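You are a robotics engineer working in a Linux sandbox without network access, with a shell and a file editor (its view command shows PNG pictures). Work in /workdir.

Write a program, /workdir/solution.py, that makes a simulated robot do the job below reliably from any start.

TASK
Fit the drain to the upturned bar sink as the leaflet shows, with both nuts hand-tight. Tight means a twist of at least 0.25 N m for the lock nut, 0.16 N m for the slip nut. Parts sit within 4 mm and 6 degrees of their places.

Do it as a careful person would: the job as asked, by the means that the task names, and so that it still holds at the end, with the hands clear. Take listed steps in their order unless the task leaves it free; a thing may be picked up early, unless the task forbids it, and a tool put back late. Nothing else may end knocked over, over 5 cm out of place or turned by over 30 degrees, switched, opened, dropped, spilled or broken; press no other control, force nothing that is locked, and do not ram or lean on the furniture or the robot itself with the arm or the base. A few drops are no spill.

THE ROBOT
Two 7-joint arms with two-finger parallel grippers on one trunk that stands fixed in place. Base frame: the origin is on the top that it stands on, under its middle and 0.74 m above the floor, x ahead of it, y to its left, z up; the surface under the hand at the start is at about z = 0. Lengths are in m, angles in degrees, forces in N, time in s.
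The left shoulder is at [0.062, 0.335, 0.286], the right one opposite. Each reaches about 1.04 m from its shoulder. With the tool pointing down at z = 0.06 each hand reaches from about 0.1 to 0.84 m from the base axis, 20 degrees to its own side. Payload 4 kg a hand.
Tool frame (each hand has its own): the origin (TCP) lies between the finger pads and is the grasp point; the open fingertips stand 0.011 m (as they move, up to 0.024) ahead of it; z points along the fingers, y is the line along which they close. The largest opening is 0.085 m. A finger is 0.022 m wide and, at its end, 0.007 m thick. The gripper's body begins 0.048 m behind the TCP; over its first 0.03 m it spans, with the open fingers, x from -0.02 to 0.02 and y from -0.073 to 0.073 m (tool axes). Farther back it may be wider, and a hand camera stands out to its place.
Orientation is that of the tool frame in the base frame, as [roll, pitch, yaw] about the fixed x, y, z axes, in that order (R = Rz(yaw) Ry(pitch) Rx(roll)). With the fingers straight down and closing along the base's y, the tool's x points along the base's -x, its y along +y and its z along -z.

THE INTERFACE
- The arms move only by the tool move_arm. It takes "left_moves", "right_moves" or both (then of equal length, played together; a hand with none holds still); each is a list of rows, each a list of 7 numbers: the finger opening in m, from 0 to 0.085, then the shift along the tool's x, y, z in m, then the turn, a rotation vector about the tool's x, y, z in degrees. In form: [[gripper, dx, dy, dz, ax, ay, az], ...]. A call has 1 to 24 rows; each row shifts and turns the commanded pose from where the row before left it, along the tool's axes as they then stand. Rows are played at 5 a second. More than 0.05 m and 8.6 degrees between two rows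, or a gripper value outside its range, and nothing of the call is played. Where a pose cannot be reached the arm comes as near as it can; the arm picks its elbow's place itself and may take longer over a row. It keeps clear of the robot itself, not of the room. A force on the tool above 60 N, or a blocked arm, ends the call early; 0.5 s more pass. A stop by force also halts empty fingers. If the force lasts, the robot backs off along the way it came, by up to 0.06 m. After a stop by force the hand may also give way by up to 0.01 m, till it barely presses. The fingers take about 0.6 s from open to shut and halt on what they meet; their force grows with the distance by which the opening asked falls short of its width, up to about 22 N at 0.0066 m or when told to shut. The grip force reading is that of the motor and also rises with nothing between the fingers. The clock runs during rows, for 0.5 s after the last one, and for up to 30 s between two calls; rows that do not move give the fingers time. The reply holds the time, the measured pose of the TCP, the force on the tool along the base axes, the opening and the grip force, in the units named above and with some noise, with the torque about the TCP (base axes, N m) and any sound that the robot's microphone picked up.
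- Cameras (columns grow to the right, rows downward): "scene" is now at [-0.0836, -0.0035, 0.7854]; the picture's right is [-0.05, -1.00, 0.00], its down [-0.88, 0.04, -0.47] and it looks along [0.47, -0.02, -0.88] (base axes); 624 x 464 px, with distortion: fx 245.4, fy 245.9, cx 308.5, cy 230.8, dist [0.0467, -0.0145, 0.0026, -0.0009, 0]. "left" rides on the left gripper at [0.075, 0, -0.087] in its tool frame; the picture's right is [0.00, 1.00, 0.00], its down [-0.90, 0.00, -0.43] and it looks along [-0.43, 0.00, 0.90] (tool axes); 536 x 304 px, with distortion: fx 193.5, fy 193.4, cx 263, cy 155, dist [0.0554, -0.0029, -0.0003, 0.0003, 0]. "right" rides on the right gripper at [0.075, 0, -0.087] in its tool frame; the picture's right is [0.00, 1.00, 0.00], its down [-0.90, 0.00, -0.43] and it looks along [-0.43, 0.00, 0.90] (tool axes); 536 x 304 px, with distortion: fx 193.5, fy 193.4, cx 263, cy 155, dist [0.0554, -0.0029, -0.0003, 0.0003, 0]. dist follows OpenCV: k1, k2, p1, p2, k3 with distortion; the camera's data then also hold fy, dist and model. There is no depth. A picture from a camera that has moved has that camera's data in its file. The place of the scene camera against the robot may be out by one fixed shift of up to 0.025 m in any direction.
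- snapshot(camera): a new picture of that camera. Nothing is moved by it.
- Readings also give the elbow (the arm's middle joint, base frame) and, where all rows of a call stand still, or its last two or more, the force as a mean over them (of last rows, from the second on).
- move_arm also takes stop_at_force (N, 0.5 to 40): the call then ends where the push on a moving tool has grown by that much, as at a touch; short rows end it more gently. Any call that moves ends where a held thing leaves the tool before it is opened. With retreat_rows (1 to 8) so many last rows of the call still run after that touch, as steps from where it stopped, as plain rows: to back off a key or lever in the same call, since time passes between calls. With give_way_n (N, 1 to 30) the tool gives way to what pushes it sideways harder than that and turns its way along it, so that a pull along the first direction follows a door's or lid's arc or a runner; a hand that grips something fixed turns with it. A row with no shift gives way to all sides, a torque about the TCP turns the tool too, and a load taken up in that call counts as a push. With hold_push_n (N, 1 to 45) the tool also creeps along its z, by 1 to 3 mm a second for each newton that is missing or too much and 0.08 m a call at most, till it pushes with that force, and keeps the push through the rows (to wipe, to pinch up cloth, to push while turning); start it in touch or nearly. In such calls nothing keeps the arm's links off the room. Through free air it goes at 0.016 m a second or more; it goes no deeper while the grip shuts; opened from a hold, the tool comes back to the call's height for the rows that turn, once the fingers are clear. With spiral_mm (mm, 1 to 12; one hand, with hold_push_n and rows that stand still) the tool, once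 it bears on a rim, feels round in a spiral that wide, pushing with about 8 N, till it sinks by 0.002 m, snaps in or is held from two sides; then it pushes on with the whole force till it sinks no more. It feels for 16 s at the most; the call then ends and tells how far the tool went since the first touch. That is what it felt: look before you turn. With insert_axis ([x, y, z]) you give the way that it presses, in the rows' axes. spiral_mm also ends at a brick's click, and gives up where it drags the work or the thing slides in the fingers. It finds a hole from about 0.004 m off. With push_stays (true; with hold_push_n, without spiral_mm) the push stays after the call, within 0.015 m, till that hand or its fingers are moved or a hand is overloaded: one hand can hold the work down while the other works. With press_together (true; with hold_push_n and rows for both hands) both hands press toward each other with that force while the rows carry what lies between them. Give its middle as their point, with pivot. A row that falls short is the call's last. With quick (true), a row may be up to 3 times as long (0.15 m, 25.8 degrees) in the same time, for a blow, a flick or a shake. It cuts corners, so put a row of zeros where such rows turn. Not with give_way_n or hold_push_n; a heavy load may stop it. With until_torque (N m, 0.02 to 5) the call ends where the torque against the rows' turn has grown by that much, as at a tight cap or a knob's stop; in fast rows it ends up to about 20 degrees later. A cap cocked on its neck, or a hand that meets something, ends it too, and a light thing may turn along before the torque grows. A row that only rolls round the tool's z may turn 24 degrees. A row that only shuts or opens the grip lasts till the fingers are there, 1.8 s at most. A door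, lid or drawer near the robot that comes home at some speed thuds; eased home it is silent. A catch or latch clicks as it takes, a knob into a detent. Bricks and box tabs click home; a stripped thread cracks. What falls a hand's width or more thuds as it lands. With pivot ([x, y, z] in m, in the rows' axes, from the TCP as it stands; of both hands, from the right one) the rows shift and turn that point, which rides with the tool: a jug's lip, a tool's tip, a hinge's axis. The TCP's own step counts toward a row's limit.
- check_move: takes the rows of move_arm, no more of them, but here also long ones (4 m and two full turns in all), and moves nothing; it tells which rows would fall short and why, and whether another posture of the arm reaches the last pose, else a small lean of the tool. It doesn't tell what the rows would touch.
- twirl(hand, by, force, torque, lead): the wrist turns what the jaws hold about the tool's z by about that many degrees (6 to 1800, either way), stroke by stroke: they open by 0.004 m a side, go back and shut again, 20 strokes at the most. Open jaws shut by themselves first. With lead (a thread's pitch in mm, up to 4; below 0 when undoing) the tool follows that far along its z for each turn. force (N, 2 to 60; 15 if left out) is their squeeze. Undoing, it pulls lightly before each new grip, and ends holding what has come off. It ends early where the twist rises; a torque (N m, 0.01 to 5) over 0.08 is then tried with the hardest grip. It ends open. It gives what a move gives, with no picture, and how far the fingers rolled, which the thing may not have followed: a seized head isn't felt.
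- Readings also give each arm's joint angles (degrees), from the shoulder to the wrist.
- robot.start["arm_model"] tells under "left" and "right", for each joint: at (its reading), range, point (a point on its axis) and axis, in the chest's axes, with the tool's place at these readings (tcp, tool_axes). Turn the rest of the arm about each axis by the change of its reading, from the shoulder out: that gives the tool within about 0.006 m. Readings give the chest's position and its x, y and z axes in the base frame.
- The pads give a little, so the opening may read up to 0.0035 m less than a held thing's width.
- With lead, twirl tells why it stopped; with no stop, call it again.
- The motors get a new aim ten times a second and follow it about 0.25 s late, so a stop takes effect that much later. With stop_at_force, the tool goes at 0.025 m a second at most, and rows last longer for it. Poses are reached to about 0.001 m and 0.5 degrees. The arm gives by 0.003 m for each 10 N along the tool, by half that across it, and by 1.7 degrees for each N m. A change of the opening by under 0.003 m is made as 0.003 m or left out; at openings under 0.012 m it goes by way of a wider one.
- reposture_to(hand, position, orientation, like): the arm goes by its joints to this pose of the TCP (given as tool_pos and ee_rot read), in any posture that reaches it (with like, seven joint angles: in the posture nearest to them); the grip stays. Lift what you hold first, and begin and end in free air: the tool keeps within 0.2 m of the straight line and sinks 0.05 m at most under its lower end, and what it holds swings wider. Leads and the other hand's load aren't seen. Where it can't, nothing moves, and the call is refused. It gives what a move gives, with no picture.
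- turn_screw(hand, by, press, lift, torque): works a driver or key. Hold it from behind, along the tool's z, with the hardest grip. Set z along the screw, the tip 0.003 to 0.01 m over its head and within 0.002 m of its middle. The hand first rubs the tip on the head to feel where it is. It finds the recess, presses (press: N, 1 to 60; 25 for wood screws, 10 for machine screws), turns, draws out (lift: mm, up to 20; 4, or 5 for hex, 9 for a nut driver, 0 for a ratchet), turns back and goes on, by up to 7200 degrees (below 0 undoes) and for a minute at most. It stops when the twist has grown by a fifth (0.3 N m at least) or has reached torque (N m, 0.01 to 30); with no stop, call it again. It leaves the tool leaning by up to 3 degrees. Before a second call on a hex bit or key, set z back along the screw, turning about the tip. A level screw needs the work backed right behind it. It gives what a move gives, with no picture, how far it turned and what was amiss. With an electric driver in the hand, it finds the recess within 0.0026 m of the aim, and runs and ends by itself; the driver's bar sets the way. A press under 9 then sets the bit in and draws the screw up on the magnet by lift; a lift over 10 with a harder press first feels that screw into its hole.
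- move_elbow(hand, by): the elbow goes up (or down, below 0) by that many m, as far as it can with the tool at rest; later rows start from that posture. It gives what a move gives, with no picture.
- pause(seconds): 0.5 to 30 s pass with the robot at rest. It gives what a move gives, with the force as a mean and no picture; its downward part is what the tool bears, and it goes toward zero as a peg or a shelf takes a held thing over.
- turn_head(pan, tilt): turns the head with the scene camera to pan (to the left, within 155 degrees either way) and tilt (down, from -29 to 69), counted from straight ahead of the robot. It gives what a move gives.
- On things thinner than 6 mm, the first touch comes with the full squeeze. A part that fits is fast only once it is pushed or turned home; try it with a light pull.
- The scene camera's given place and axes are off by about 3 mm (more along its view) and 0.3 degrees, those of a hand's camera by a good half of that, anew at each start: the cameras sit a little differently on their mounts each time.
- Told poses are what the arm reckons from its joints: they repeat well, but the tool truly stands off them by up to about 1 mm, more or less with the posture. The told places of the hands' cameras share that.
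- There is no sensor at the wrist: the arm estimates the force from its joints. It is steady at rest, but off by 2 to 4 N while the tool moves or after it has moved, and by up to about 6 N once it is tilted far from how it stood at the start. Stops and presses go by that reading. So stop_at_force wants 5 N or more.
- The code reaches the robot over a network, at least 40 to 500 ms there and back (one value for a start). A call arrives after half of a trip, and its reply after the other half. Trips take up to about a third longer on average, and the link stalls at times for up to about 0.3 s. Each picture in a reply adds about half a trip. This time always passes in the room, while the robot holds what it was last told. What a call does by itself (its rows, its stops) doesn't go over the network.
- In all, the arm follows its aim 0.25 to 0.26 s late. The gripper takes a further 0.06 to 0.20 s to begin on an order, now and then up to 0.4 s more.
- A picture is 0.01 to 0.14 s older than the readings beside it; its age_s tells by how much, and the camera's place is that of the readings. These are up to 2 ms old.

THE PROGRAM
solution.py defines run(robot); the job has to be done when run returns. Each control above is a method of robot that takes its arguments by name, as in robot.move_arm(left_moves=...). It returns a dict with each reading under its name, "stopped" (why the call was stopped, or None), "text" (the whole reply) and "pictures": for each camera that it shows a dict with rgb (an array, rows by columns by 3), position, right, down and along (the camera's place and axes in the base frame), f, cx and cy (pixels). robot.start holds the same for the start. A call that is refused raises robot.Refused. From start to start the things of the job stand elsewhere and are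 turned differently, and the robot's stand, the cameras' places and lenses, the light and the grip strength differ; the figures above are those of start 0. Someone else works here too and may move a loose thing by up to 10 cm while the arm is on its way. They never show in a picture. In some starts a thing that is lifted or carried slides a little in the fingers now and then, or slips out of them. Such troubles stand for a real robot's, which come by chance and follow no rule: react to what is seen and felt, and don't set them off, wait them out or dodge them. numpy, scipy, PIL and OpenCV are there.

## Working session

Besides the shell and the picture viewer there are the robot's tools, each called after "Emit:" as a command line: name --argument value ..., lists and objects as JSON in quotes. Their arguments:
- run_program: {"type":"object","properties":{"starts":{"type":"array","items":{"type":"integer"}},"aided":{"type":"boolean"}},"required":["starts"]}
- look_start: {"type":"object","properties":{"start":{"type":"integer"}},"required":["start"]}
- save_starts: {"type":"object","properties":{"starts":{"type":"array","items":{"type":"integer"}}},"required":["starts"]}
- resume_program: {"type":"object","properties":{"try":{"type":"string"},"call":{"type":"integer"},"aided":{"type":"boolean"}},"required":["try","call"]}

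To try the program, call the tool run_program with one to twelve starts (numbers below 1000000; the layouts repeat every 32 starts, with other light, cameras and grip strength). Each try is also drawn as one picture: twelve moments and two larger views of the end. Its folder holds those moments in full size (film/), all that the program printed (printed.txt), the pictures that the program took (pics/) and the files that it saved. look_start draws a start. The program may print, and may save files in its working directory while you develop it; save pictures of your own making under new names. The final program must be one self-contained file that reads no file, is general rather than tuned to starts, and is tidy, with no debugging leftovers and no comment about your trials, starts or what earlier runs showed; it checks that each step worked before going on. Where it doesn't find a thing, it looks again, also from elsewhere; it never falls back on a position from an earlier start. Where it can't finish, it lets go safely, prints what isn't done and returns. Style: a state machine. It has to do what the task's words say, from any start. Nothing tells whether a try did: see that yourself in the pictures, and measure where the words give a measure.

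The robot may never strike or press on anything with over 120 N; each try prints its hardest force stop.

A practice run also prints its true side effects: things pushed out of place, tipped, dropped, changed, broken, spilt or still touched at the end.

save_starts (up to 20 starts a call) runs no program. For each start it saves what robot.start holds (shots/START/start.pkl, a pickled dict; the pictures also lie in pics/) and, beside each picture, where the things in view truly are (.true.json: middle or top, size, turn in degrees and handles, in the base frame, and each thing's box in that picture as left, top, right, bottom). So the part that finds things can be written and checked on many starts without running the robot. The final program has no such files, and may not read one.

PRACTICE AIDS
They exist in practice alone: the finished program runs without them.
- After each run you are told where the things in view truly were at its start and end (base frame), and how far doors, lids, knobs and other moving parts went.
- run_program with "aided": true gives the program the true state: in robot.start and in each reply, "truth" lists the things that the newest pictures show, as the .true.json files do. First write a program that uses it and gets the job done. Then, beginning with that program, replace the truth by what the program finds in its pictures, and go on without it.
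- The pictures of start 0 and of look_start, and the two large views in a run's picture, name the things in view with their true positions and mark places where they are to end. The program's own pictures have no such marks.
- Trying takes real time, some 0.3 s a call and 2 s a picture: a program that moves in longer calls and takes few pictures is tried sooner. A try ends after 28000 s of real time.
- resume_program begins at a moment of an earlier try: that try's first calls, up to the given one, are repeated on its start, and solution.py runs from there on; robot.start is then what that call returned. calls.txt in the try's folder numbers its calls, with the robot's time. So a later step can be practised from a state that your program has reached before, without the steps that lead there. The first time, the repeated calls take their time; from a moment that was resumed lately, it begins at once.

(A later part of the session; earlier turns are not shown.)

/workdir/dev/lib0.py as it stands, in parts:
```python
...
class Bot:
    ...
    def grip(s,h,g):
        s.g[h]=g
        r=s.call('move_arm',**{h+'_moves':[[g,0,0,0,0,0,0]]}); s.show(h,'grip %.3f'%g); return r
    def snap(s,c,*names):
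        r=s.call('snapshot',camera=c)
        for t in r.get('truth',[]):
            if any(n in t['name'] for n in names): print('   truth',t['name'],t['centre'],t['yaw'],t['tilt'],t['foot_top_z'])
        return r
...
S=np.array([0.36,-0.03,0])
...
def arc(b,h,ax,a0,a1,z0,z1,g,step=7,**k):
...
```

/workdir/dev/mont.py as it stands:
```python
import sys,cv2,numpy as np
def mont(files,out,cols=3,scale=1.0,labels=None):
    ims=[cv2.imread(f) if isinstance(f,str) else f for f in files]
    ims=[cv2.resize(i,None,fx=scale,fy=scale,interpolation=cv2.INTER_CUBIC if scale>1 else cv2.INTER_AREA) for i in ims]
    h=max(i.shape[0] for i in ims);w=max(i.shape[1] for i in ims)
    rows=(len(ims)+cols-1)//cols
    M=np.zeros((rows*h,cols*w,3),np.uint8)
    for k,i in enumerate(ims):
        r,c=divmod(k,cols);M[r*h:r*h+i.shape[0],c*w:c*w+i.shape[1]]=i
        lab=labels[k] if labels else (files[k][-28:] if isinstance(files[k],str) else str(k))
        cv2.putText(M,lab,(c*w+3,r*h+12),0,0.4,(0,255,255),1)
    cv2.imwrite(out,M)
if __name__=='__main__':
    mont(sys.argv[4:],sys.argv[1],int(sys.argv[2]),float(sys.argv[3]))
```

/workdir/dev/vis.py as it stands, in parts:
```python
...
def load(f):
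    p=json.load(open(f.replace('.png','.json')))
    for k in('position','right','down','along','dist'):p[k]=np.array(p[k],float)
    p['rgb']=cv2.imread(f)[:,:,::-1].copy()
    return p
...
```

```bash
cd /workdir; python3 dev/mont.py dev/m.png 3 1.0 shots/0/pics/000_scene.png shots/2/pics/000_scene.png shots/7/pics/000_scene.png shots/20/pics/000_scene.png shots/13/pics/000_scene.png shots/3/pics/000_scene.png; cat dev/lay.txt | awk '{print}' | cut -c1-75 | grep -v -e leaflet -e carton | sed -n 30,260p | awk '/^--/{printf "\n%s %s: ", $1,$2; next} {n=substr($0,5,20); gsub(/ +$/,"",n); match($0,/\[[^]]*\]/); split(substr($0,RSTART+1,RLENGTH-2),a,","); printf "%s(%s,%s) ", substr(n,length(n)-5), a[1],a[2]}'
```

```text
n ring(0.213, 0.031) ck nut(0.304, -0.463)  shell(0.049, -0.494) gasket(0.162, 0.158) ip nut(0.342, -0.706) washer(0.198, -0.502) 
-- 4: r sink(0.31, -0.08) lpiece(0.569, -0.213) n ring(0.309, 0.174)  shell(0.346, -0.557) gasket(0.346, 0.305) ip nut(0.197, -0.344) washer(0.368, -0.292) 
-- 5: r sink(0.36, -0.23) lpiece(0.499, -0.572) n ring(0.189, 0.017) ck nut(0.353, -0.626)  shell(0.396, -0.507) gasket(0.148, 0.147) ip nut(0.163, -0.617) washer(0.284, -0.437) 
-- 6: r sink(0.36, -0.08) lpiece(0.401, -0.518) n ring(0.313, 0.178) ck nut(0.144, -0.004)  shell(0.506, -0.403) gasket(0.324, 0.314) ip nut(0.077, -0.2) washer(0.207, -0.437) 
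-- 7: r sink(0.29, -0.233) lpiece(0.078, -0.126) n ring(0.511, -0.339) ck nut(0.003, 0.108)  shell(0.302, 0.1) gasket(0.611, -0.431) ip nut(0.131, -0.016) washer(-0.087, 0.061) 
-- 8: r sink(0.36, -0.23) lpiece(0.172, -0.644) n ring(0.2, 0.016) ck nut(0.153, -0.342)  shell(0.314, -0.555) gasket(0.154, 0.144) ip nut(0.33, -0.715) washer(0.159, -0.463) 
-- 9: r sink(0.29, -0.233) lpiece(0.007, -0.173) n ring(0.522, -0.376) ck nut(0.094, -0.123)  shell(0.151, 0.013) gasket(0.65, -0.42) ip nut(0.247, 0.125) washer(0.097, 0.197) 
-- 10: r sink(0.31, -0.08) lpiece(0.368, -0.309) n ring(0.272, 0.16) ck nut(0.224, -0.299)  shell(0.424, -0.545) gasket(0.283, 0.295) ip nut(0.46, -0.38) washer(0.313, -0.506) 
-- 11: r sink(0.36, -0.03) lpiece(0.481, -0.332) n ring(0.316, 0.266) ck nut(0.559, -0.237)  shell(0.218, -0.338) gasket(0.26, 0.39) ip nut(0.375, -0.249) washer(0.385, -0.449) 
-- 12: r sink(0.36, -0.03) lpiece(0.409, -0.435) n ring(0.242, 0.239) ck nut(0.195, -0.313)  shell(0.321, -0.311) gasket(0.197, 0.367) ip nut(0.267, -0.544) washer(0.277, -0.428) 
-- 13: r sink(0.36, -0.03) lpiece(0.146, -0.225) n ring(0.408, 0.24) ck nut(0.448, -0.413)  shell(0.297, -0.276) gasket(0.421, 0.375) ip nut(0.257, -0.409) washer(0.39, -0.53) 
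-- 14: r sink(0.36, -0.03) lpiece(0.484, -0.246) n ring(0.277, 0.214) ck nut(0.626, -0.195)  shell(0.213, -0.272) gasket(0.225, 0.339) ip nut(0.446, -0.446) washer(0.276, -0.463) 
-- 15: r sink(0.31, -0.13) lpiece(0.436, -0.354) n ring(0.198, 0.125) ck nut(0.382, -0.489)  shell(0.2, -0.434) gasket(0.212, 0.26) ip nut(0.291, -0.571) washer(0.352, -0.325) 
-- 16: r sink(0.31, -0.08) lpiece(0.555, -0.271) n ring(0.278, 0.186) ck nut(0.467, -0.498)  shell(0.204, -0.317) gasket(0.278, 0.322) ip nut(0.351, -0.365) washer(0.199, -0.519) 
-- 17: r sink(0.31, -0.08) lpiece(0.442, -0.467) n ring(0.266, 0.18) ck nut(0.214, -0.315)  shell(0.544, -0.295) gasket(0.22, 0.308) washer(0.406, -0.362) 
-- 18: r sink(0.31, -0.08) lpiece(0.303, -0.531) n ring(0.292, 0.19) ck nut(0.449, -0.473)  shell(0.414, -0.328) gasket(0.284, 0.325) ip nut(0.085, -0.194) washer(0.288, -0.332) 
-- 19: r sink(0.36, -0.03) lpiece(0.556, -0.377) n ring(0.224, 0.259) ck nut(0.127, -0.188)  shell(0.369, -0.324) gasket(0.295, 0.375) ip nut(0.24, -0.34) washer(0.197, -0.455) 
-- 20: r sink(0.304, 0.149) lpiece(0.099, -0.165) n ring(0.52, 0.328) ck nut(0.126, 0.031)  shell(0.002, 0.19) gasket(0.617, 0.423) ip nut(0.244, -0.104) washer(0.018, -0.124) 
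-- 21: r sink(0.36, -0.03) lpiece(0.503, -0.349) n ring(0.192, 0.228) ck nut(0.533, -0.248)  shell(0.201, -0.279) gasket(0.227, 0.36) ip nut(0.332, -0.292) washer(0.569, -0.429) 
-- 22: r sink(0.36, -0.03) lpiece(0.217, -0.505) n ring(0.273, 0.258) ck nut(0.52, -0.31)  shell(0.304, -0.265) gasket(0.245, 0.391) ip nut(0.113, -0.176) washer(0.206, -0.396) 
-- 23: r sink(0.36, -0.03) lpiece(0.264, -0.481) n ring(0.274, 0.241) ck nut(0.634, -0.208)  shell(0.255, -0.339) gasket(0.202, 0.356) ip nut(0.371, -0.489) washer(0.429, -0.34) 
-- 24: r sink(0.29, -0.233) lpiece(0.097, 0.073) n ring(0.578, -0.303) ck nut(0.436, 0.014)  shell(0.117, -0.071) gasket(0.69, -0.381) l rest(0.634, -0.342) ip nut(0.354, 0.128) washer(0.262, 0.043) 
-- 25: r sink(0.36, -0.03) lpiece(0.486, -0.306) n ring(0.245, 0.202) ck nut(0.396, -0.281)  shell(0.209, -0.298) gasket(0.229, 0.337) ip nut(0.361, -0.413) washer(0.268, -0.428) 
-- 26: r sink(0.36, -0.03) lpiece(0.125, -0.24) n ring(0.236, 0.238) ck nut(0.555, -0.257)  shell(0.319, -0.303) gasket(0.255, 0.373) ip nut(0.393, -0.482) washer(0.203, -0.415) 
-- 27: r sink(0.36, -0.08) lpiece(0.45, -0.368) n ring(0.328, 0.183) ck nut(0.567, -0.207)  shell(0.215, -0.381) gasket(0.325, 0.319) ip nut(0.497, -0.569) washer(0.284, -0.513) 
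-- 28: r sink(0.36, -0.03) lpiece(0.473, -0.337) n ring(0.281, 0.244) ck nut(0.298, -0.521)  shell(0.233, -0.372) gasket(0.332, 0.371) ip nut(0.41, -0.465) washer(0.449, -0.248) 
-- 29: 
```

View /workdir/dev/m.png

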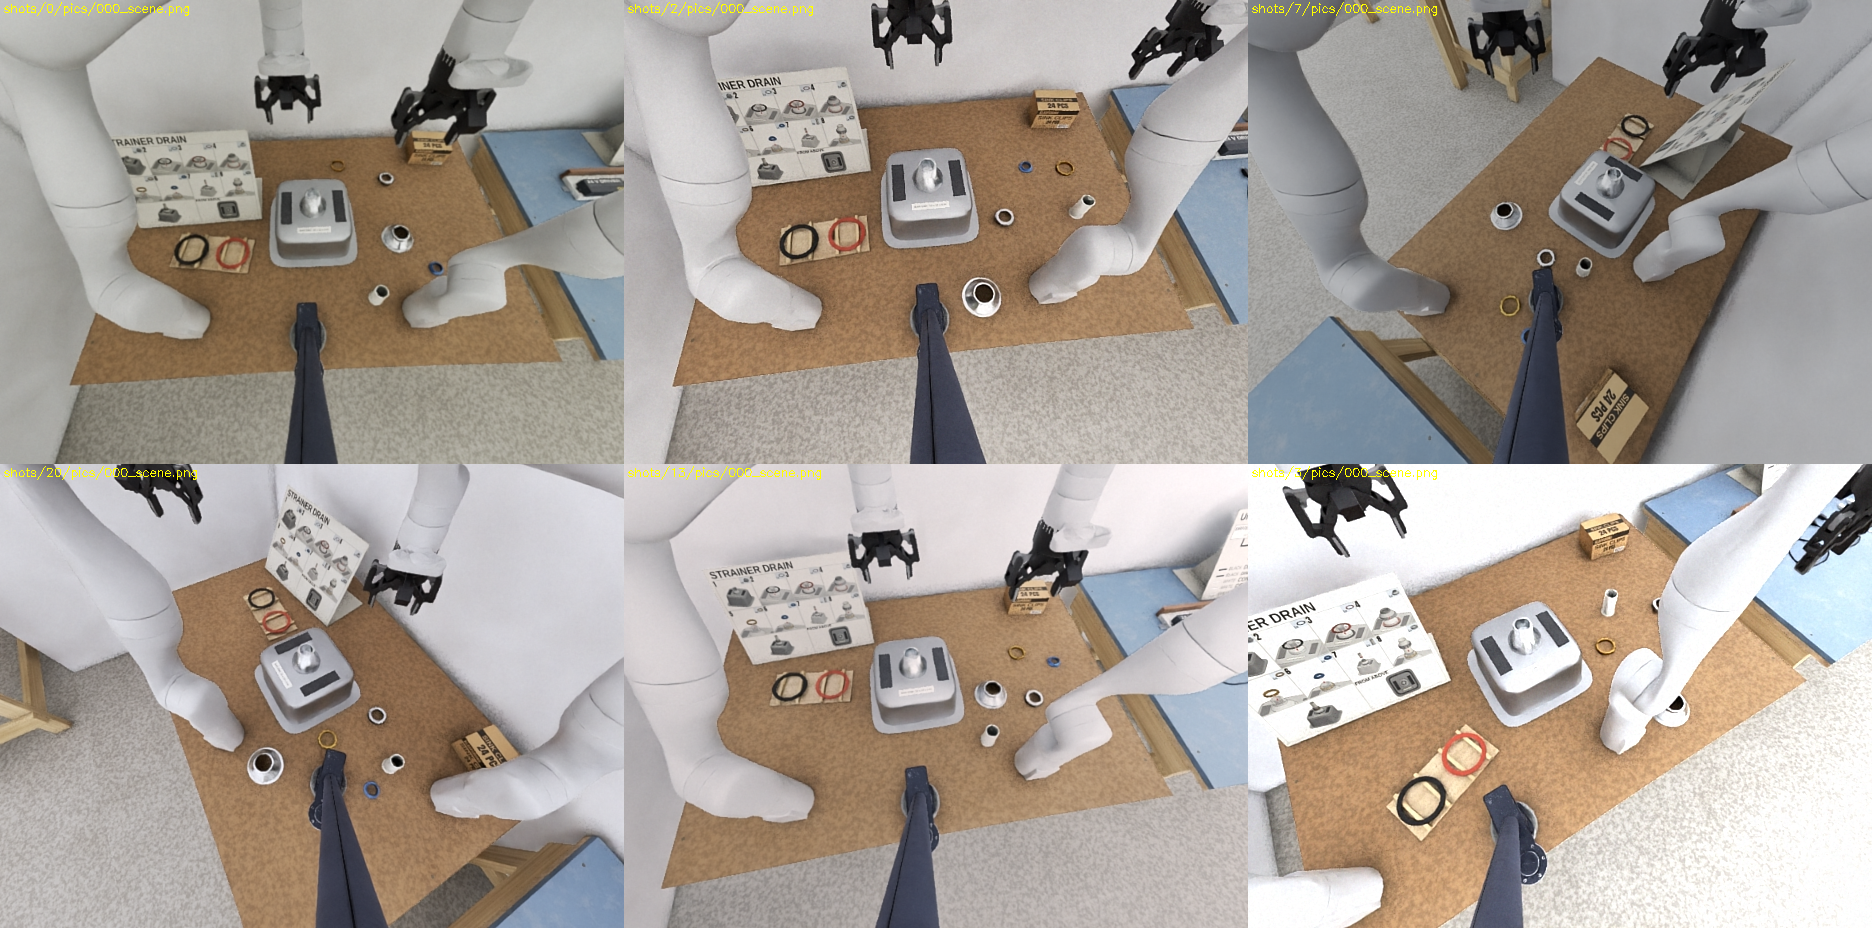

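```bash
cd /workdir; cat dev/lib0.py > solution.py; cat >> solution.py <<'E'
def run(robot):
    b=Bot(robot)
    h='right'
    n='slip nut'
    S[:2]=[0.3592,-0.031]
    z=0.194-0.0022*240/360
    for k in range(7):
        arc(b,h,S,195,315,z,z,0.072)
        b.grip(h,0.0)
        for a in (315,275,235):
            r=arc(b,h,S,a,a-40,z,z-0.0022/9,0.0,until_torque=0.6);z-=0.0022/9
            if r['stopped']:break
        b.snap(h,n,'sink')
        b.grip(h,0.072)
        if r['stopped']:break
E
tail -3 runs/016_start13/calls.txt
```

```text
201 455.8 s snapshot
202 457.2 s move_arm
203 457.3 s snapshot
```

Emit:
resume_program --try "016_start13" --call 203 --aided true

```text
start 13: the program ran to its end; ended at 570 s after 49 calls; force stops 0; side effects: none; picture: runs/017_start13/film.png
truly, at the start (base frame, m): rubber gasket middle [0.421, 0.375, 0.02], turned -95.0 degrees; friction ring middle [0.408, 0.24, 0.019], turned -95.0 degrees; lock shell middle [0.297, -0.276, 0.021], turned -75.0 degrees; tailpiece washer middle [0.39, -0.53, 0.006], turned -53.0 degrees; flanged tailpiece middle [0.146, -0.225, 0.038], turned 103.0 degrees; lock nut middle [0.448, -0.413, 0.005], turned 114.0 degrees; slip nut middle [0.257, -0.409, 0.008], turned 103.0 degrees; bar sink middle [0.36, -0.03, 0.097], turned -90.0 degrees
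truly, at the end (base frame, m): lock shell middle [0.356, -0.036, 0.153], turned -155.0 degrees; tailpiece washer middle [0.356, -0.036, 0.196], turned -54.0 degrees; flanged tailpiece middle [0.356, -0.035, 0.233], turned 99.0 degrees; slip nut middle [0.356, -0.036, 0.193], turned 118.0 degrees; bar sink middle [0.356, -0.036, 0.097], turned -91.0 degrees; seal rest middle [0.415, 0.308, 0.009], turned -95.0 degrees; drain leaflet middle [0.655, 0.314, 0.133], turned -85.0 degrees
3 19.7 t 535.2 
arc 235 Mz 0.33 err [ 0.6  0.4 -0.6] r [0.3552, -0.0372, 0.2101] [-179.7, -45.0, 55.1] F [3.6, 5.2, 3.5] M [0.04, 0.57, 0.33] o 0.057 19.7 t 537.2 
arc 195 Mz 0.30 err [ 0.3 -2.4 -0.7] r [0.3518, -0.0355, 0.2097] [179.7, -44.9, 14.9] F [4.8, -3.3, 1.8] M [0.38, 0.49, 0.25] o 0.0573 19.7 t 540.2 
   truth slip nut [0.358, -0.033, 0.194] 2.0 0 [0.187, 0.202]
   truth bar sink [0.358, -0.034, 0.097] -90.0 0 [0.0, 0.193]
grip 0.072 r [0.3512, -0.0344, 0.2109] [179.7, -45.0, 14.9] F [2.8, -0.4, 1.1] M [0.19, 0.49, 0.11] o 0.0725 0.0 t 541.3 
arc 315 Mz 0.01 err [-1.2 -1.1 -0.5] r [0.3637, -0.0378, 0.2099] [180.0, -44.8, 135.1] F [-1.4, -0.5, 1.9] M [-0.09, -0.38, 0.02] o 0.0725 0.0 t 546.5 
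grip 0.000 r [0.3636, -0.0385, 0.2103] [-179.9, -44.9, 135.1] F [-2.0, -3.0, 2.8] M [-0.16, -0.4, 0.09] o 0.0581 20.8 t 548.4 
arc 275 Mz 0.19 err [-0.4  0.7 -0.5] r [0.3595, -0.0383, 0.2097] [-179.9, -45.3, 95.1] F [-1.1, -0.2, 3.0] M [-0.19, 0.09, 0.2] o 0.0581 20.9 t 550.2 
arc 235 Mz 0.23 err [ 1.4  1.5 -1.1] r [0.356, -0.0361, 0.2088] [-179.9, -44.9, 54.8] F [2.2, 2.6, 1.0] M [0.13, 0.5, 0.23] o 0.0581 20.9 t 552.1 
arc 195 Mz 0.34 err [ 1.3 -2.8 -0.5] r [0.3528, -0.0359, 0.2092] [179.4, -45.0, 14.9] F [4.2, -4.6, 2.0] M [0.23, 0.6, 0.29] o 0.0581 20.7 t 554.8 
   truth slip nut [0.359, -0.034, 0.193] -116.0 0 [0.186, 0.201]
   truth bar sink [0.359, -0.034, 0.097] -91.0 0 [0.0, 0.193]
grip 0.072 r [0.3521, -0.0343, 0.2108] [179.5, -45.1, 15.3] F [3.2, -1.8, 0.8] M [0.31, 0.48, 0.23] o 0.0722 0.1 t 556.1 
arc 315 Mz -0.01 err [-1.  -0.5 -0.2] r [0.3639, -0.0372, 0.2095] [179.7, -45.1, 135.1] F [-1.6, 0.0, 1.7] M [-0.08, -0.31, 0.0] o 0.0722 0.2 t 561.2 
grip 0.000 r [0.363, -0.0375, 0.2098] [179.9, -45.1, 135.1] F [-2.8, 0.1, 2.2] M [-0.1, -0.18, 0.06] o 0.0577 21.0 t 562.9 
arc 275 Mz 0.11 err [-0.2  0.8 -0.3] r [0.3597, -0.0382, 0.2092] [-179.9, -45.3, 94.9] F [-1.8, 0.7, 3.8] M [-0.11, 0.27, 0.12] o 0.0577 20.3 t 564.7 
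arc 235 Mz 0.30 err [ 2.3  1.1 -1.1] r [0.3569, -0.0365, 0.2081] [179.8, -45.2, 54.9] F [3.8, 0.5, 3.9] M [0.07, 0.43, 0.28] o 0.0573 19.7 t 566.5 
arc 195 Mz 0.36 err [ 0.5 -4.3 -0.9] r [0.352, -0.0374, 0.2081] [179.5, -44.7, 15.4] F [7.2, -2.3, 2.0] M [0.45, 0.67, 0.3] o 0.0573 19.1 t 569.1 
   truth slip nut [0.356, -0.036, 0.193] 118.0 0 [0.185, 0.2]
   truth bar sink [0.356, -0.036, 0.097] -91.0 0 [0.0, 0.193]
grip 0.072 r [0.3506, -0.0348, 0.2096] [179.5, -44.7, 15.3] F [3.6, -0.8, 2.3] M [0.15, 0.71, 0.03] o 0.0725 0.0 t 570.3
```

```bash
cd /workdir; grep -v '^grip' runs/017_start13/printed.txt | cut -c1-200 | head -30; tail -1 runs/017_start13/calls.txt; cat dev/lib0.py > solution.py; cat >> solution.py <<'E'
def run(robot):
    b=Bot(robot)
    h='right'
    n='slip nut'
    S[:2]=[0.356,-0.036]
    z=0.1875
    for k in range(3):
        arc(b,h,S,195 if k==0 else 235,315,z,z,0.072)
        b.grip(h,0.0)
        for a in range(315,235,-10):
            r=arc(b,h,S,a,a-10,z,z-0.0022/36,0.0,step=5);z-=0.0022/36
            b.snap(h,n,'sink')
        b.grip(h,0.072)
        b.snap(h,n,'sink')
E
```

```text
arc 315 Mz -0.03 err [-2.6 -2.4 -2.3] r [0.3623, -0.0391, 0.2118] [-179.4, -45.2, 134.3] F [-1.6, 0.2, 1.7] M [-0.13, -0.24, -0.02] o 0.0722 0.1 t 463.4 
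arc 275 Mz 0.24 err [-0.5 -0.4 -1.4] r [0.3594, -0.0394, 0.2125] [-180.0, -45.1, 95.0] F [5.4, 2.3, 2.8] M [-0.11, -0.08, 0.19] o 0.0577 20.8 t 466.9 
arc 235 Mz 0.44 err [-0.6 -0.6 -0.9] r [0.354, -0.0382, 0.2127] [179.9, -44.5, 55.2] F [6.5, 1.2, -0.5] M [0.09, 0.67, 0.4] o 0.0573 19.6 t 469.0 
arc 195 Mz 0.20 err [-1.2 -1.  -0.9] r [0.3503, -0.0341, 0.2125] [-180.0, -44.7, 15.1] F [2.1, -3.4, -5.1] M [0.25, 0.6, 0.16] o 0.0573 19.7 t 472.6 
   truth slip nut [0.359, -0.031, 0.197] 115.0 0 [0.19, 0.205]
   truth bar sink [0.359, -0.031, 0.097] -90.0 0 [0.0, 0.193]
arc 315 Mz -0.03 err [-0.5 -0.9  1.8] r [0.3644, -0.0376, 0.2152] [179.8, -45.0, 135.1] F [-1.7, 1.1, 3.5] M [-0.39, -0.55, -0.02] o 0.0725 0.1 t 480.1 
arc 275 Mz 0.14 err [-0.5 -0.   0.9] r [0.3594, -0.039, 0.214] [179.7, -45.3, 95.4] F [0.1, -2.4, 8.5] M [-0.23, 0.17, 0.14] o 0.0581 20.8 t 483.6 
arc 235 Mz 0.35 err [ 1.   1.3 -0.1] r [0.3556, -0.0363, 0.2128] [179.8, -45.1, 55.0] F [1.1, -0.9, 6.3] M [-0.02, 0.43, 0.34] o 0.0577 20.6 t 485.7 
arc 195 Mz 0.13 err [ 0.3 -0.5 -0.6] r [0.3518, -0.0336, 0.212] [-179.9, -44.9, 15.0] F [6.0, -0.2, 7.0] M [0.26, 0.65, 0.11] o 0.0573 19.1 t 489.0 
   truth slip nut [0.359, -0.031, 0.196] 2.0 0 [0.189, 0.204]
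   truth bar sink [0.359, -0.031, 0.097] -90.0 0 [0.0, 0.193]
arc 315 Mz 0.00 err [-1.  -0.6 -1.4] r [0.3639, -0.0373, 0.2112] [-179.8, -44.8, 134.8] F [-1.2, 0.1, 2.8] M [-0.2, -0.42, 0.01] o 0.0725 0.1 t 497.0 
arc 275 Mz 0.14 err [-0.4 -0.  -0.6] r [0.3595, -0.039, 0.2118] [-180.0, -44.8, 95.0] F [1.6, 1.5, 3.3] M [-0.27, 0.05, 0.13] o 0.0581 20.4 t 500.3 
arc 235 Mz 0.36 err [ 0.2  0.2 -0.7] r [0.3548, -0.0374, 0.2114] [-179.9, -44.8, 55.1] F [2.0, 0.8, 3.9] M [-0.16, 0.4, 0.35] o 0.0581 21.1 t 502.3 
arc 195 Mz 0.24 err [ 0.3 -0.7 -0.6] r [0.3518, -0.0338, 0.2113] [180.0, -44.9, 15.0] F [2.2, -1.4, -1.0] M [0.33, 0.56, 0.22] o 0.0581 20.9 t 506.5 
   truth slip nut [0.359, -0.031, 0.196] -116.0 0 [0.188, 0.203]
   truth bar sink [0.359, -0.031, 0.097] -90.0 0 [0.0, 0.193]
arc 315 Mz -0.11 err [-0.7 -0.7  1.6] r [0.3642, -0.0374, 0.2135] [179.4, -45.1, 135.4] F [-1.6, 0.1, 1.7] M [-0.14, -0.38, -0.1] o 0.0722 0.0 t 515.0 
arc 275 Mz 0.15 err [ 0.  -0.1  1.2] r [0.3599, -0.0391, 0.2129] [-179.9, -45.3, 94.8] F [0.0, 1.5, 7.2] M [-0.23, 0.01, 0.15] o 0.0581 20.6 t 518.2 
arc 235 Mz 0.31 err [0.5 0.6 0.3] r [0.3551, -0.037, 0.2117] [179.8, -44.9, 55.1] F [4.3, 0.6, 6.6] M [-0.01, 0.49, 0.29] o 0.0577 20.6 t 520.4 
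arc 195 Mz 0.17 err [ 0.  -0.8 -0.6] r [0.3515, -0.0339, 0.2106] [179.6, -44.7, 15.1] F [6.3, 0.0, 8.3] M [-0.03, 0.35, 0.15] o 0.0573 20.5 t 523.6 
   truth slip nut [0.359, -0.031, 0.195] 119.0 0 [0.187, 0.202]
   truth bar sink [0.359, -0.031, 0.097] -90.0 0 [0.0, 0.193]
arc 315 Mz 0.03 err [-0.7 -0.  -0.8] r [0.3642, -0.0367, 0.2104] [179.8, -45.4, 135.3] F [-2.1, 0.7, 2.1] M [-0.22, -0.33, 0.04] o 0.0725 0.0 t 531.5 
arc 275 Mz 0.18 err [-0.3  1.6 -0.3] r [0.3596, -0.0374, 0.2106] [179.7, -44.9, 95.4] F [2.3, 3.2, 2.6] M [-0.1, 0.14, 0.16] o 0.0573 19.7 t 535.2 
arc 235 Mz 0.33 err [ 0.6  0.4 -0.6] r [0.3552, -0.0372, 0.2101] [-179.7, -45.0, 55.1] F [3.6, 5.2, 3.5] M [0.04, 0.57, 0.33] o 0.057 19.7 t 537.2 
arc 195 Mz 0.30 err [ 0.3 -2.4 -0.7] r [0.3518, -0.0355, 0.2097] [179.7, -44.9, 14.9] F [4.8, -3.3, 1.8] M [0.38, 0.49, 0.25] o 0.0573 19.7 t 540.2 
   truth slip nut [0.358, -0.033, 0.194] 2.0 0 [0.187, 0.202]
   truth bar sink [0.358, -0.034, 0.097] -90.0 0 [0.0, 0.193]
252 570.3 s move_arm
```

Emit:
resume_program --try "017_start13" --call 252 --aided true

```text
start 13: the program ran to its end; ended at 620 s after 60 calls; force stops 0; side effects: none; picture: runs/018_start13/film.png
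truly, at the start (base frame, m): rubber gasket middle [0.421, 0.375, 0.02], turned -95.0 degrees; friction ring middle [0.408, 0.24, 0.019], turned -95.0 degrees; lock shell middle [0.297, -0.276, 0.021], turned -75.0 degrees; tailpiece washer middle [0.39, -0.53, 0.006], turned -53.0 degrees; flanged tailpiece middle [0.146, -0.225, 0.038], turned 103.0 degrees; lock nut middle [0.448, -0.413, 0.005], turned 114.0 degrees; slip nut middle [0.257, -0.409, 0.008], turned 103.0 degrees; bar sink middle [0.36, -0.03, 0.097], turned -90.0 degrees
truly, at the end (base frame, m): friction ring middle [0.355, -0.037, 0.131], turned -100.0 degrees; lock shell middle [0.355, -0.037, 0.153], turned -157.0 degrees; tailpiece washer middle [0.355, -0.036, 0.196], turned -56.0 degrees; flanged tailpiece middle [0.355, -0.036, 0.233], turned 97.0 degrees; slip nut middle [0.355, -0.037, 0.193], turned 100.0 degrees; bar sink middle [0.355, -0.037, 0.097], turned -93.0 degrees; seal rest middle [0.415, 0.308, 0.009], turned -95.0 degrees; drain leaflet middle [0.655, 0.314, 0.133], turned -85.0 degrees
] F [0.9, 2.3, 2.2] M [-0.32, -0.36, -0.04] o 0.057 20.7 t 608.1 
arc 305 Mz 0.41 err [-0.2  1.3 -0.4] r [0.3604, -0.0413, 0.2076] [179.9, -45.0, 125.7] F [2.1, 4.1, 1.2] M [0.05, -0.2, 0.38] o 0.0581 20.3 t 609.1 
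   truth slip nut [0.356, -0.035, 0.193] 101.0 0 [0.185, 0.2]
   truth bar sink [0.356, -0.035, 0.097] -92.0 0 [0.0, 0.193]
arc 295 Mz -0.00 err [ 0.3 -0.4  0.1] r [0.3597, -0.0437, 0.2081] [-179.9, -44.9, 114.5] F [1.5, 4.4, 2.4] M [-0.22, -0.29, -0.03] o 0.0573 20.8 t 610.3 
   truth slip nut [0.356, -0.036, 0.193] 101.0 0 [0.185, 0.2]
   truth bar sink [0.356, -0.036, 0.097] -92.0 0 [0.0, 0.193]
arc 285 Mz 0.36 err [-0.5 -0.1 -0.1] r [0.3576, -0.0438, 0.2078] [179.9, -45.1, 106.1] F [1.4, 4.7, 3.4] M [-0.18, -0.36, 0.34] o 0.0577 20.7 t 611.4 
   truth slip nut [0.355, -0.036, 0.193] 101.0 0 [0.185, 0.2]
   truth bar sink [0.355, -0.036, 0.097] -93.0 0 [0.0, 0.193]
arc 275 Mz 0.02 err [-0.5 -1.3 -0.1] r [0.3562, -0.0453, 0.2077] [-179.6, -44.9, 93.7] F [0.7, 2.3, 3.0] M [-0.18, 0.0, 0.01] o 0.0577 20.3 t 612.7 
   truth slip nut [0.355, -0.036, 0.193] 101.0 0 [0.185, 0.2]
   truth bar sink [0.355, -0.036, 0.097] -93.0 0 [0.0, 0.193]
arc 265 Mz 0.50 err [-0.7  0.7 -0.1] r [0.3546, -0.0433, 0.2077] [179.8, -44.8, 85.9] F [0.2, 1.3, 2.7] M [-0.1, 0.08, 0.5] o 0.0573 21.1 t 613.8 
   truth slip nut [0.355, -0.037, 0.193] 100.0 0 [0.185, 0.2]
   truth bar sink [0.355, -0.037, 0.097] -93.0 0 [0.0, 0.193]
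arc 255 Mz 0.21 err [-1.  -1.8  0.7] r [0.3529, -0.0455, 0.2084] [-179.9, -44.9, 74.4] F [-3.2, -0.8, 3.0] M [-0.2, 0.15, 0.24] o 0.0581 20.7 t 615.0 
   truth slip nut [0.355, -0.037, 0.193] 100.0 0 [0.185, 0.2]
   truth bar sink [0.355, -0.037, 0.097] -93.0 0 [0.0, 0.193]
arc 245 Mz 0.32 err [0.6 1.6 0.6] r [0.3532, -0.0417, 0.2083] [-179.8, -45.1, 65.4] F [-4.4, 1.0, 2.5] M [0.02, -0.18, 0.35] o 0.057 20.6 t 616.1 
   truth slip nut [0.355, -0.037, 0.193] 100.0 0 [0.185, 0.2]
   truth bar sink [0.355, -0.037, 0.097] -93.0 0 [0.0, 0.193]
arc 235 Mz 0.31 err [-0.2 -0.1 -0.4] r [0.3512, -0.0427, 0.2072] [179.6, -45.5, 54.9] F [-2.6, 2.8, 3.8] M [-0.06, 0.47, 0.34] o 0.0581 21.0 t 617.2 
   truth slip nut [0.355, -0.037, 0.193] 100.0 0 [0.185, 0.2]
   truth bar sink [0.355, -0.037, 0.097] -93.0 0 [0.0, 0.193]
grip 0.072 r [0.3513, -0.0427, 0.2073] [179.6, -45.5, 54.9] F [1.3, -0.8, 3.2] M [0.0, 0.44, 0.1] o 0.0722 0.1 t 619.4 
   truth slip nut [0.355, -0.037, 0.193] 100.0 0 [0.185, 0.2]
   truth bar sink [0.355, -0.037, 0.097] -93.0 0 [0.0, 0.193]
```

```bash
cd /workdir; grep -v -e '^grip' -e 'bar sink' runs/018_start13/printed.txt | cut -c1-160 | sed 's/r \[.*\] F/F/' | paste - - | cut -c1-220
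```

```text
arc 315 Mz -0.10 erF [-2.0, -0.6, 2.6] M [-0.15, -0.51, -0.08] o 0.0725 0.1 t 575.0 	arc 305 Mz 0.14 erF [1.0, 2.8, 3.1] M [-0.08, -0.14, 0.12] o 0.057 19.6 t 577.7 
   truth slip nut [0.356, -0.036, 0.193] 114.0 0 [0.185, 0.2]	arc 295 Mz 0.40 erF [1.9, 5.1, 2.7] M [-0.05, -0.14, 0.38] o 0.057 19.5 t 578.9 
   truth slip nut [0.356, -0.036, 0.193] 103.0 0 [0.185, 0.2]	arc 285 Mz 0.33 erF [0.5, 4.3, 3.2] M [-0.21, -0.27, 0.32] o 0.0581 21.2 t 580.0 
   truth slip nut [0.356, -0.036, 0.193] 102.0 0 [0.185, 0.2]	arc 275 Mz 0.09 erF [-1.3, 1.1, 2.1] M [-0.3, 0.18, 0.1] o 0.0577 20.5 t 581.2 
   truth slip nut [0.356, -0.036, 0.193] 102.0 0 [0.185, 0.2]	arc 265 Mz 0.70 erF [-0.2, 0.3, 4.1] M [-0.28, 0.14, 0.7] o 0.0577 20.2 t 582.3 
   truth slip nut [0.356, -0.036, 0.193] 102.0 0 [0.185, 0.2]	arc 255 Mz 0.26 erF [-3.2, -1.0, 3.7] M [-0.26, 0.37, 0.29] o 0.0577 20.9 t 583.5 
   truth slip nut [0.356, -0.036, 0.193] 102.0 0 [0.185, 0.2]	arc 245 Mz 0.69 erF [-0.3, 2.4, 3.4] M [-0.14, 0.13, 0.7] o 0.0573 19.8 t 584.6 
   truth slip nut [0.356, -0.036, 0.193] 102.0 0 [0.185, 0.2]	arc 235 Mz 0.47 erF [-2.0, 0.9, 3.5] M [-0.21, 0.46, 0.49] o 0.0581 20.9 t 585.9 
   truth slip nut [0.356, -0.036, 0.193] 102.0 0 [0.185, 0.2]	   truth slip nut [0.356, -0.036, 0.193] 102.0 0 [0.185, 0.2]
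arc 315 Mz -0.00 erF [-1.2, 0.7, 1.5] M [-0.14, -0.32, 0.0] o 0.0722 0.0 t 591.2 	arc 305 Mz 0.25 erF [-0.2, -0.4, 4.5] M [-0.09, -0.39, 0.25] o 0.0581 20.4 t 594.0 
   truth slip nut [0.356, -0.036, 0.193] 102.0 0 [0.185, 0.2]	arc 295 Mz 0.35 erF [-1.6, 2.0, 4.2] M [-0.53, -0.11, 0.35] o 0.0573 21.0 t 595.1 
   truth slip nut [0.356, -0.036, 0.193] 102.0 0 [0.185, 0.2]	arc 285 Mz 0.34 erF [-2.6, -1.3, 2.9] M [-0.23, -0.27, 0.37] o 0.0581 21.0 t 596.2 
   truth slip nut [0.356, -0.036, 0.193] 102.0 0 [0.185, 0.2]	arc 275 Mz 0.20 erF [-1.6, 0.3, 3.6] M [-0.11, 0.0, 0.21] o 0.0577 20.2 t 597.4 
   truth slip nut [0.356, -0.036, 0.193] 102.0 0 [0.185, 0.2]	arc 265 Mz 0.56 erF [-2.8, -2.0, 3.7] M [-0.41, -0.14, 0.58] o 0.0577 20.5 t 598.5 
   truth slip nut [0.356, -0.035, 0.193] 101.0 0 [0.185, 0.2]	arc 255 Mz 0.19 erF [-3.7, 0.9, 2.4] M [-0.1, 0.11, 0.22] o 0.0577 20.9 t 599.7 
   truth slip nut [0.356, -0.035, 0.193] 101.0 0 [0.185, 0.2]	arc 245 Mz 0.56 erF [-2.4, -2.5, 4.1] M [-0.21, 0.18, 0.57] o 0.0573 21.1 t 600.8 
   truth slip nut [0.356, -0.035, 0.193] 101.0 0 [0.185, 0.2]	arc 235 Mz 0.33 erF [-1.6, 0.8, 3.4] M [-0.12, 0.41, 0.34] o 0.0581 20.2 t 602.0 
   truth slip nut [0.356, -0.035, 0.193] 101.0 0 [0.185, 0.2]	   truth slip nut [0.356, -0.035, 0.193] 101.0 0 [0.185, 0.2]
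arc 315 Mz -0.05 erF [-1.4, -0.2, 2.9] M [-0.24, -0.37, -0.04] o 0.0722 0.1 t 606.4 	arc 305 Mz 0.41 erF [2.1, 4.1, 1.2] M [0.05, -0.2, 0.38] o 0.0581 20.3 t 609.1 
   truth slip nut [0.356, -0.035, 0.193] 101.0 0 [0.185, 0.2]	arc 295 Mz -0.00 erF [1.5, 4.4, 2.4] M [-0.22, -0.29, -0.03] o 0.0573 20.8 t 610.3 
   truth slip nut [0.356, -0.036, 0.193] 101.0 0 [0.185, 0.2]	arc 285 Mz 0.36 erF [1.4, 4.7, 3.4] M [-0.18, -0.36, 0.34] o 0.0577 20.7 t 611.4 
   truth slip nut [0.355, -0.036, 0.193] 101.0 0 [0.185, 0.2]	arc 275 Mz 0.02 erF [0.7, 2.3, 3.0] M [-0.18, 0.0, 0.01] o 0.0577 20.3 t 612.7 
   truth slip nut [0.355, -0.036, 0.193] 101.0 0 [0.185, 0.2]	arc 265 Mz 0.50 erF [0.2, 1.3, 2.7] M [-0.1, 0.08, 0.5] o 0.0573 21.1 t 613.8 
   truth slip nut [0.355, -0.037, 0.193] 100.0 0 [0.185, 0.2]	arc 255 Mz 0.21 erF [-3.2, -0.8, 3.0] M [-0.2, 0.15, 0.24] o 0.0581 20.7 t 615.0 
   truth slip nut [0.355, -0.037, 0.193] 100.0 0 [0.185, 0.2]	arc 245 Mz 0.32 erF [-4.4, 1.0, 2.5] M [0.02, -0.18, 0.35] o 0.057 20.6 t 616.1 
   truth slip nut [0.355, -0.037, 0.193] 100.0 0 [0.185, 0.2]	arc 235 Mz 0.31 erF [-2.6, 2.8, 3.8] M [-0.06, 0.47, 0.34] o 0.0581 21.0 t 617.2 
   truth slip nut [0.355, -0.037, 0.193] 100.0 0 [0.185, 0.2]	   truth slip nut [0.355, -0.037, 0.193] 100.0 0 [0.185, 0.2]
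```

```bash
cd /workdir; for r in 008_start13 010_start13 012_start13 013_start13 014_start13 015_start13 011_start2 011_start5; do echo $r $(ls runs/$r/pics/*.png | wc -l); done; python3 - <<'E'
import pickle,numpy as np
s=pickle.load(open('shots/0/start.pkl','rb'))
print(s.keys())
m=s['arm_model']
import pprint
pprint.pprint(m['right'],width=160,compact=True)
print([k for k in m])
print({k:(v if k!='rgb' else v.shape) for k,v in s['pictures']['left'].items()})
E
ls runs/015_start13/pics/*.png runs/014_start13/pics/*.png | xargs -n1 basename | tr '\n' ' '
```

```text
008_start13 25
010_start13 25
012_start13 5
013_start13 12
014_start13 10
015_start13 11
011_start2 12
011_start5 11
dict_keys(['stopped', 'text', 'clock', 'left_tool_pos', 'left_ee_rot', 'left_wrist_force', 'left_moment', 'left_opening', 'left_grasp_force', 'left_joint angles', 'left_elbow', 'right_tool_pos', 'right_ee_rot', 'right_wrist_force', 'right_moment', 'right_opening', 'right_grasp_force', 'right_joint angles', 'right_elbow', 'chest position', 'chest axes', 'head pan, tilt', 'pictures', 'arm_model'])
{'at': [71.56, -12.06, 37.41, 90.92, 7.38, 98.61, 146.31],
 'axis': [[0.0, 0.0, 1.0], [-0.9487, 0.3163, 0.0], [0.0661, 0.1981, -0.9779], [-0.5656, 0.8149, 0.1269], [-0.823, -0.5479, -0.1501], [-0.5541, 0.8324, -0.0002],
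          [-0.0004, -0.0001, 1.0]],
 'point': [[0.06, -0.33, -0.1283], [0.0651, -0.3317, 0.0], [0.0573, -0.3754, 0.2058], [0.0397, -0.4119, 0.4123], [0.2077, -0.2925, 0.4444],
           [0.2948, -0.2343, 0.4603], [0.2947, -0.2342, 0.2929]],
 'range': [[-175.0, 175.0], [-126.0, 126.0], [-175.0, 175.0], [2.0, 145.0], [-175.0, 175.0], [-117.0, 117.0], [-175.0, 175.0]],
 'slides': [False, False, False, False, False, False, False],
 'tcp': [0.2948, -0.2342, 0.1508],
 'tool_axes': [[-1.0, 0.0006, -0.0004], [0.0006, 1.0, 0.0001], [0.0004, 0.0001, -1.0]]}
['left', 'right']
{'position': array([0.385 , 0.0231, 0.4541]), 'right': array([ 0.001 ,  1.    , -0.0017]), 'down': array([ 9.026e-01, -2.000e-04,  4.307e-01]), 'along': array([ 0.4307, -0.0019, -0.9026]), 'f': 193.5, 'cx': 263.0, 'cy': 155.0, 'fy': 193.4, 'dist': array([ 0.0554, -0.0029, -0.0003,  0.0003,  0.    ]), 'model': 'radial', 'age_s': 0.025, 'rgb': (304, 536, 3)}
169_right.png 170_scene.png 173_right.png 176_right.png 178_right.png 180_right.png 183_right.png 185_right.png 188_right.png 190_right.png 192_right.png 193_scene.png 196_right.png 199_right.png 201_right.png 203_right.png 206_right.png 208_right.png 211_right.png 213_right.png 215_right.png 
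```

```bash
cd /workdir; python3 dev/mont.py dev/m.png 4 0.9 $(ls runs/014_start13/pics/*_right.png | head -8) $(ls runs/015_start13/pics/*_right.png | head -8) $(ls runs/013_start13/pics/*_right.png | tail -8)
```

```text
(no output)
```

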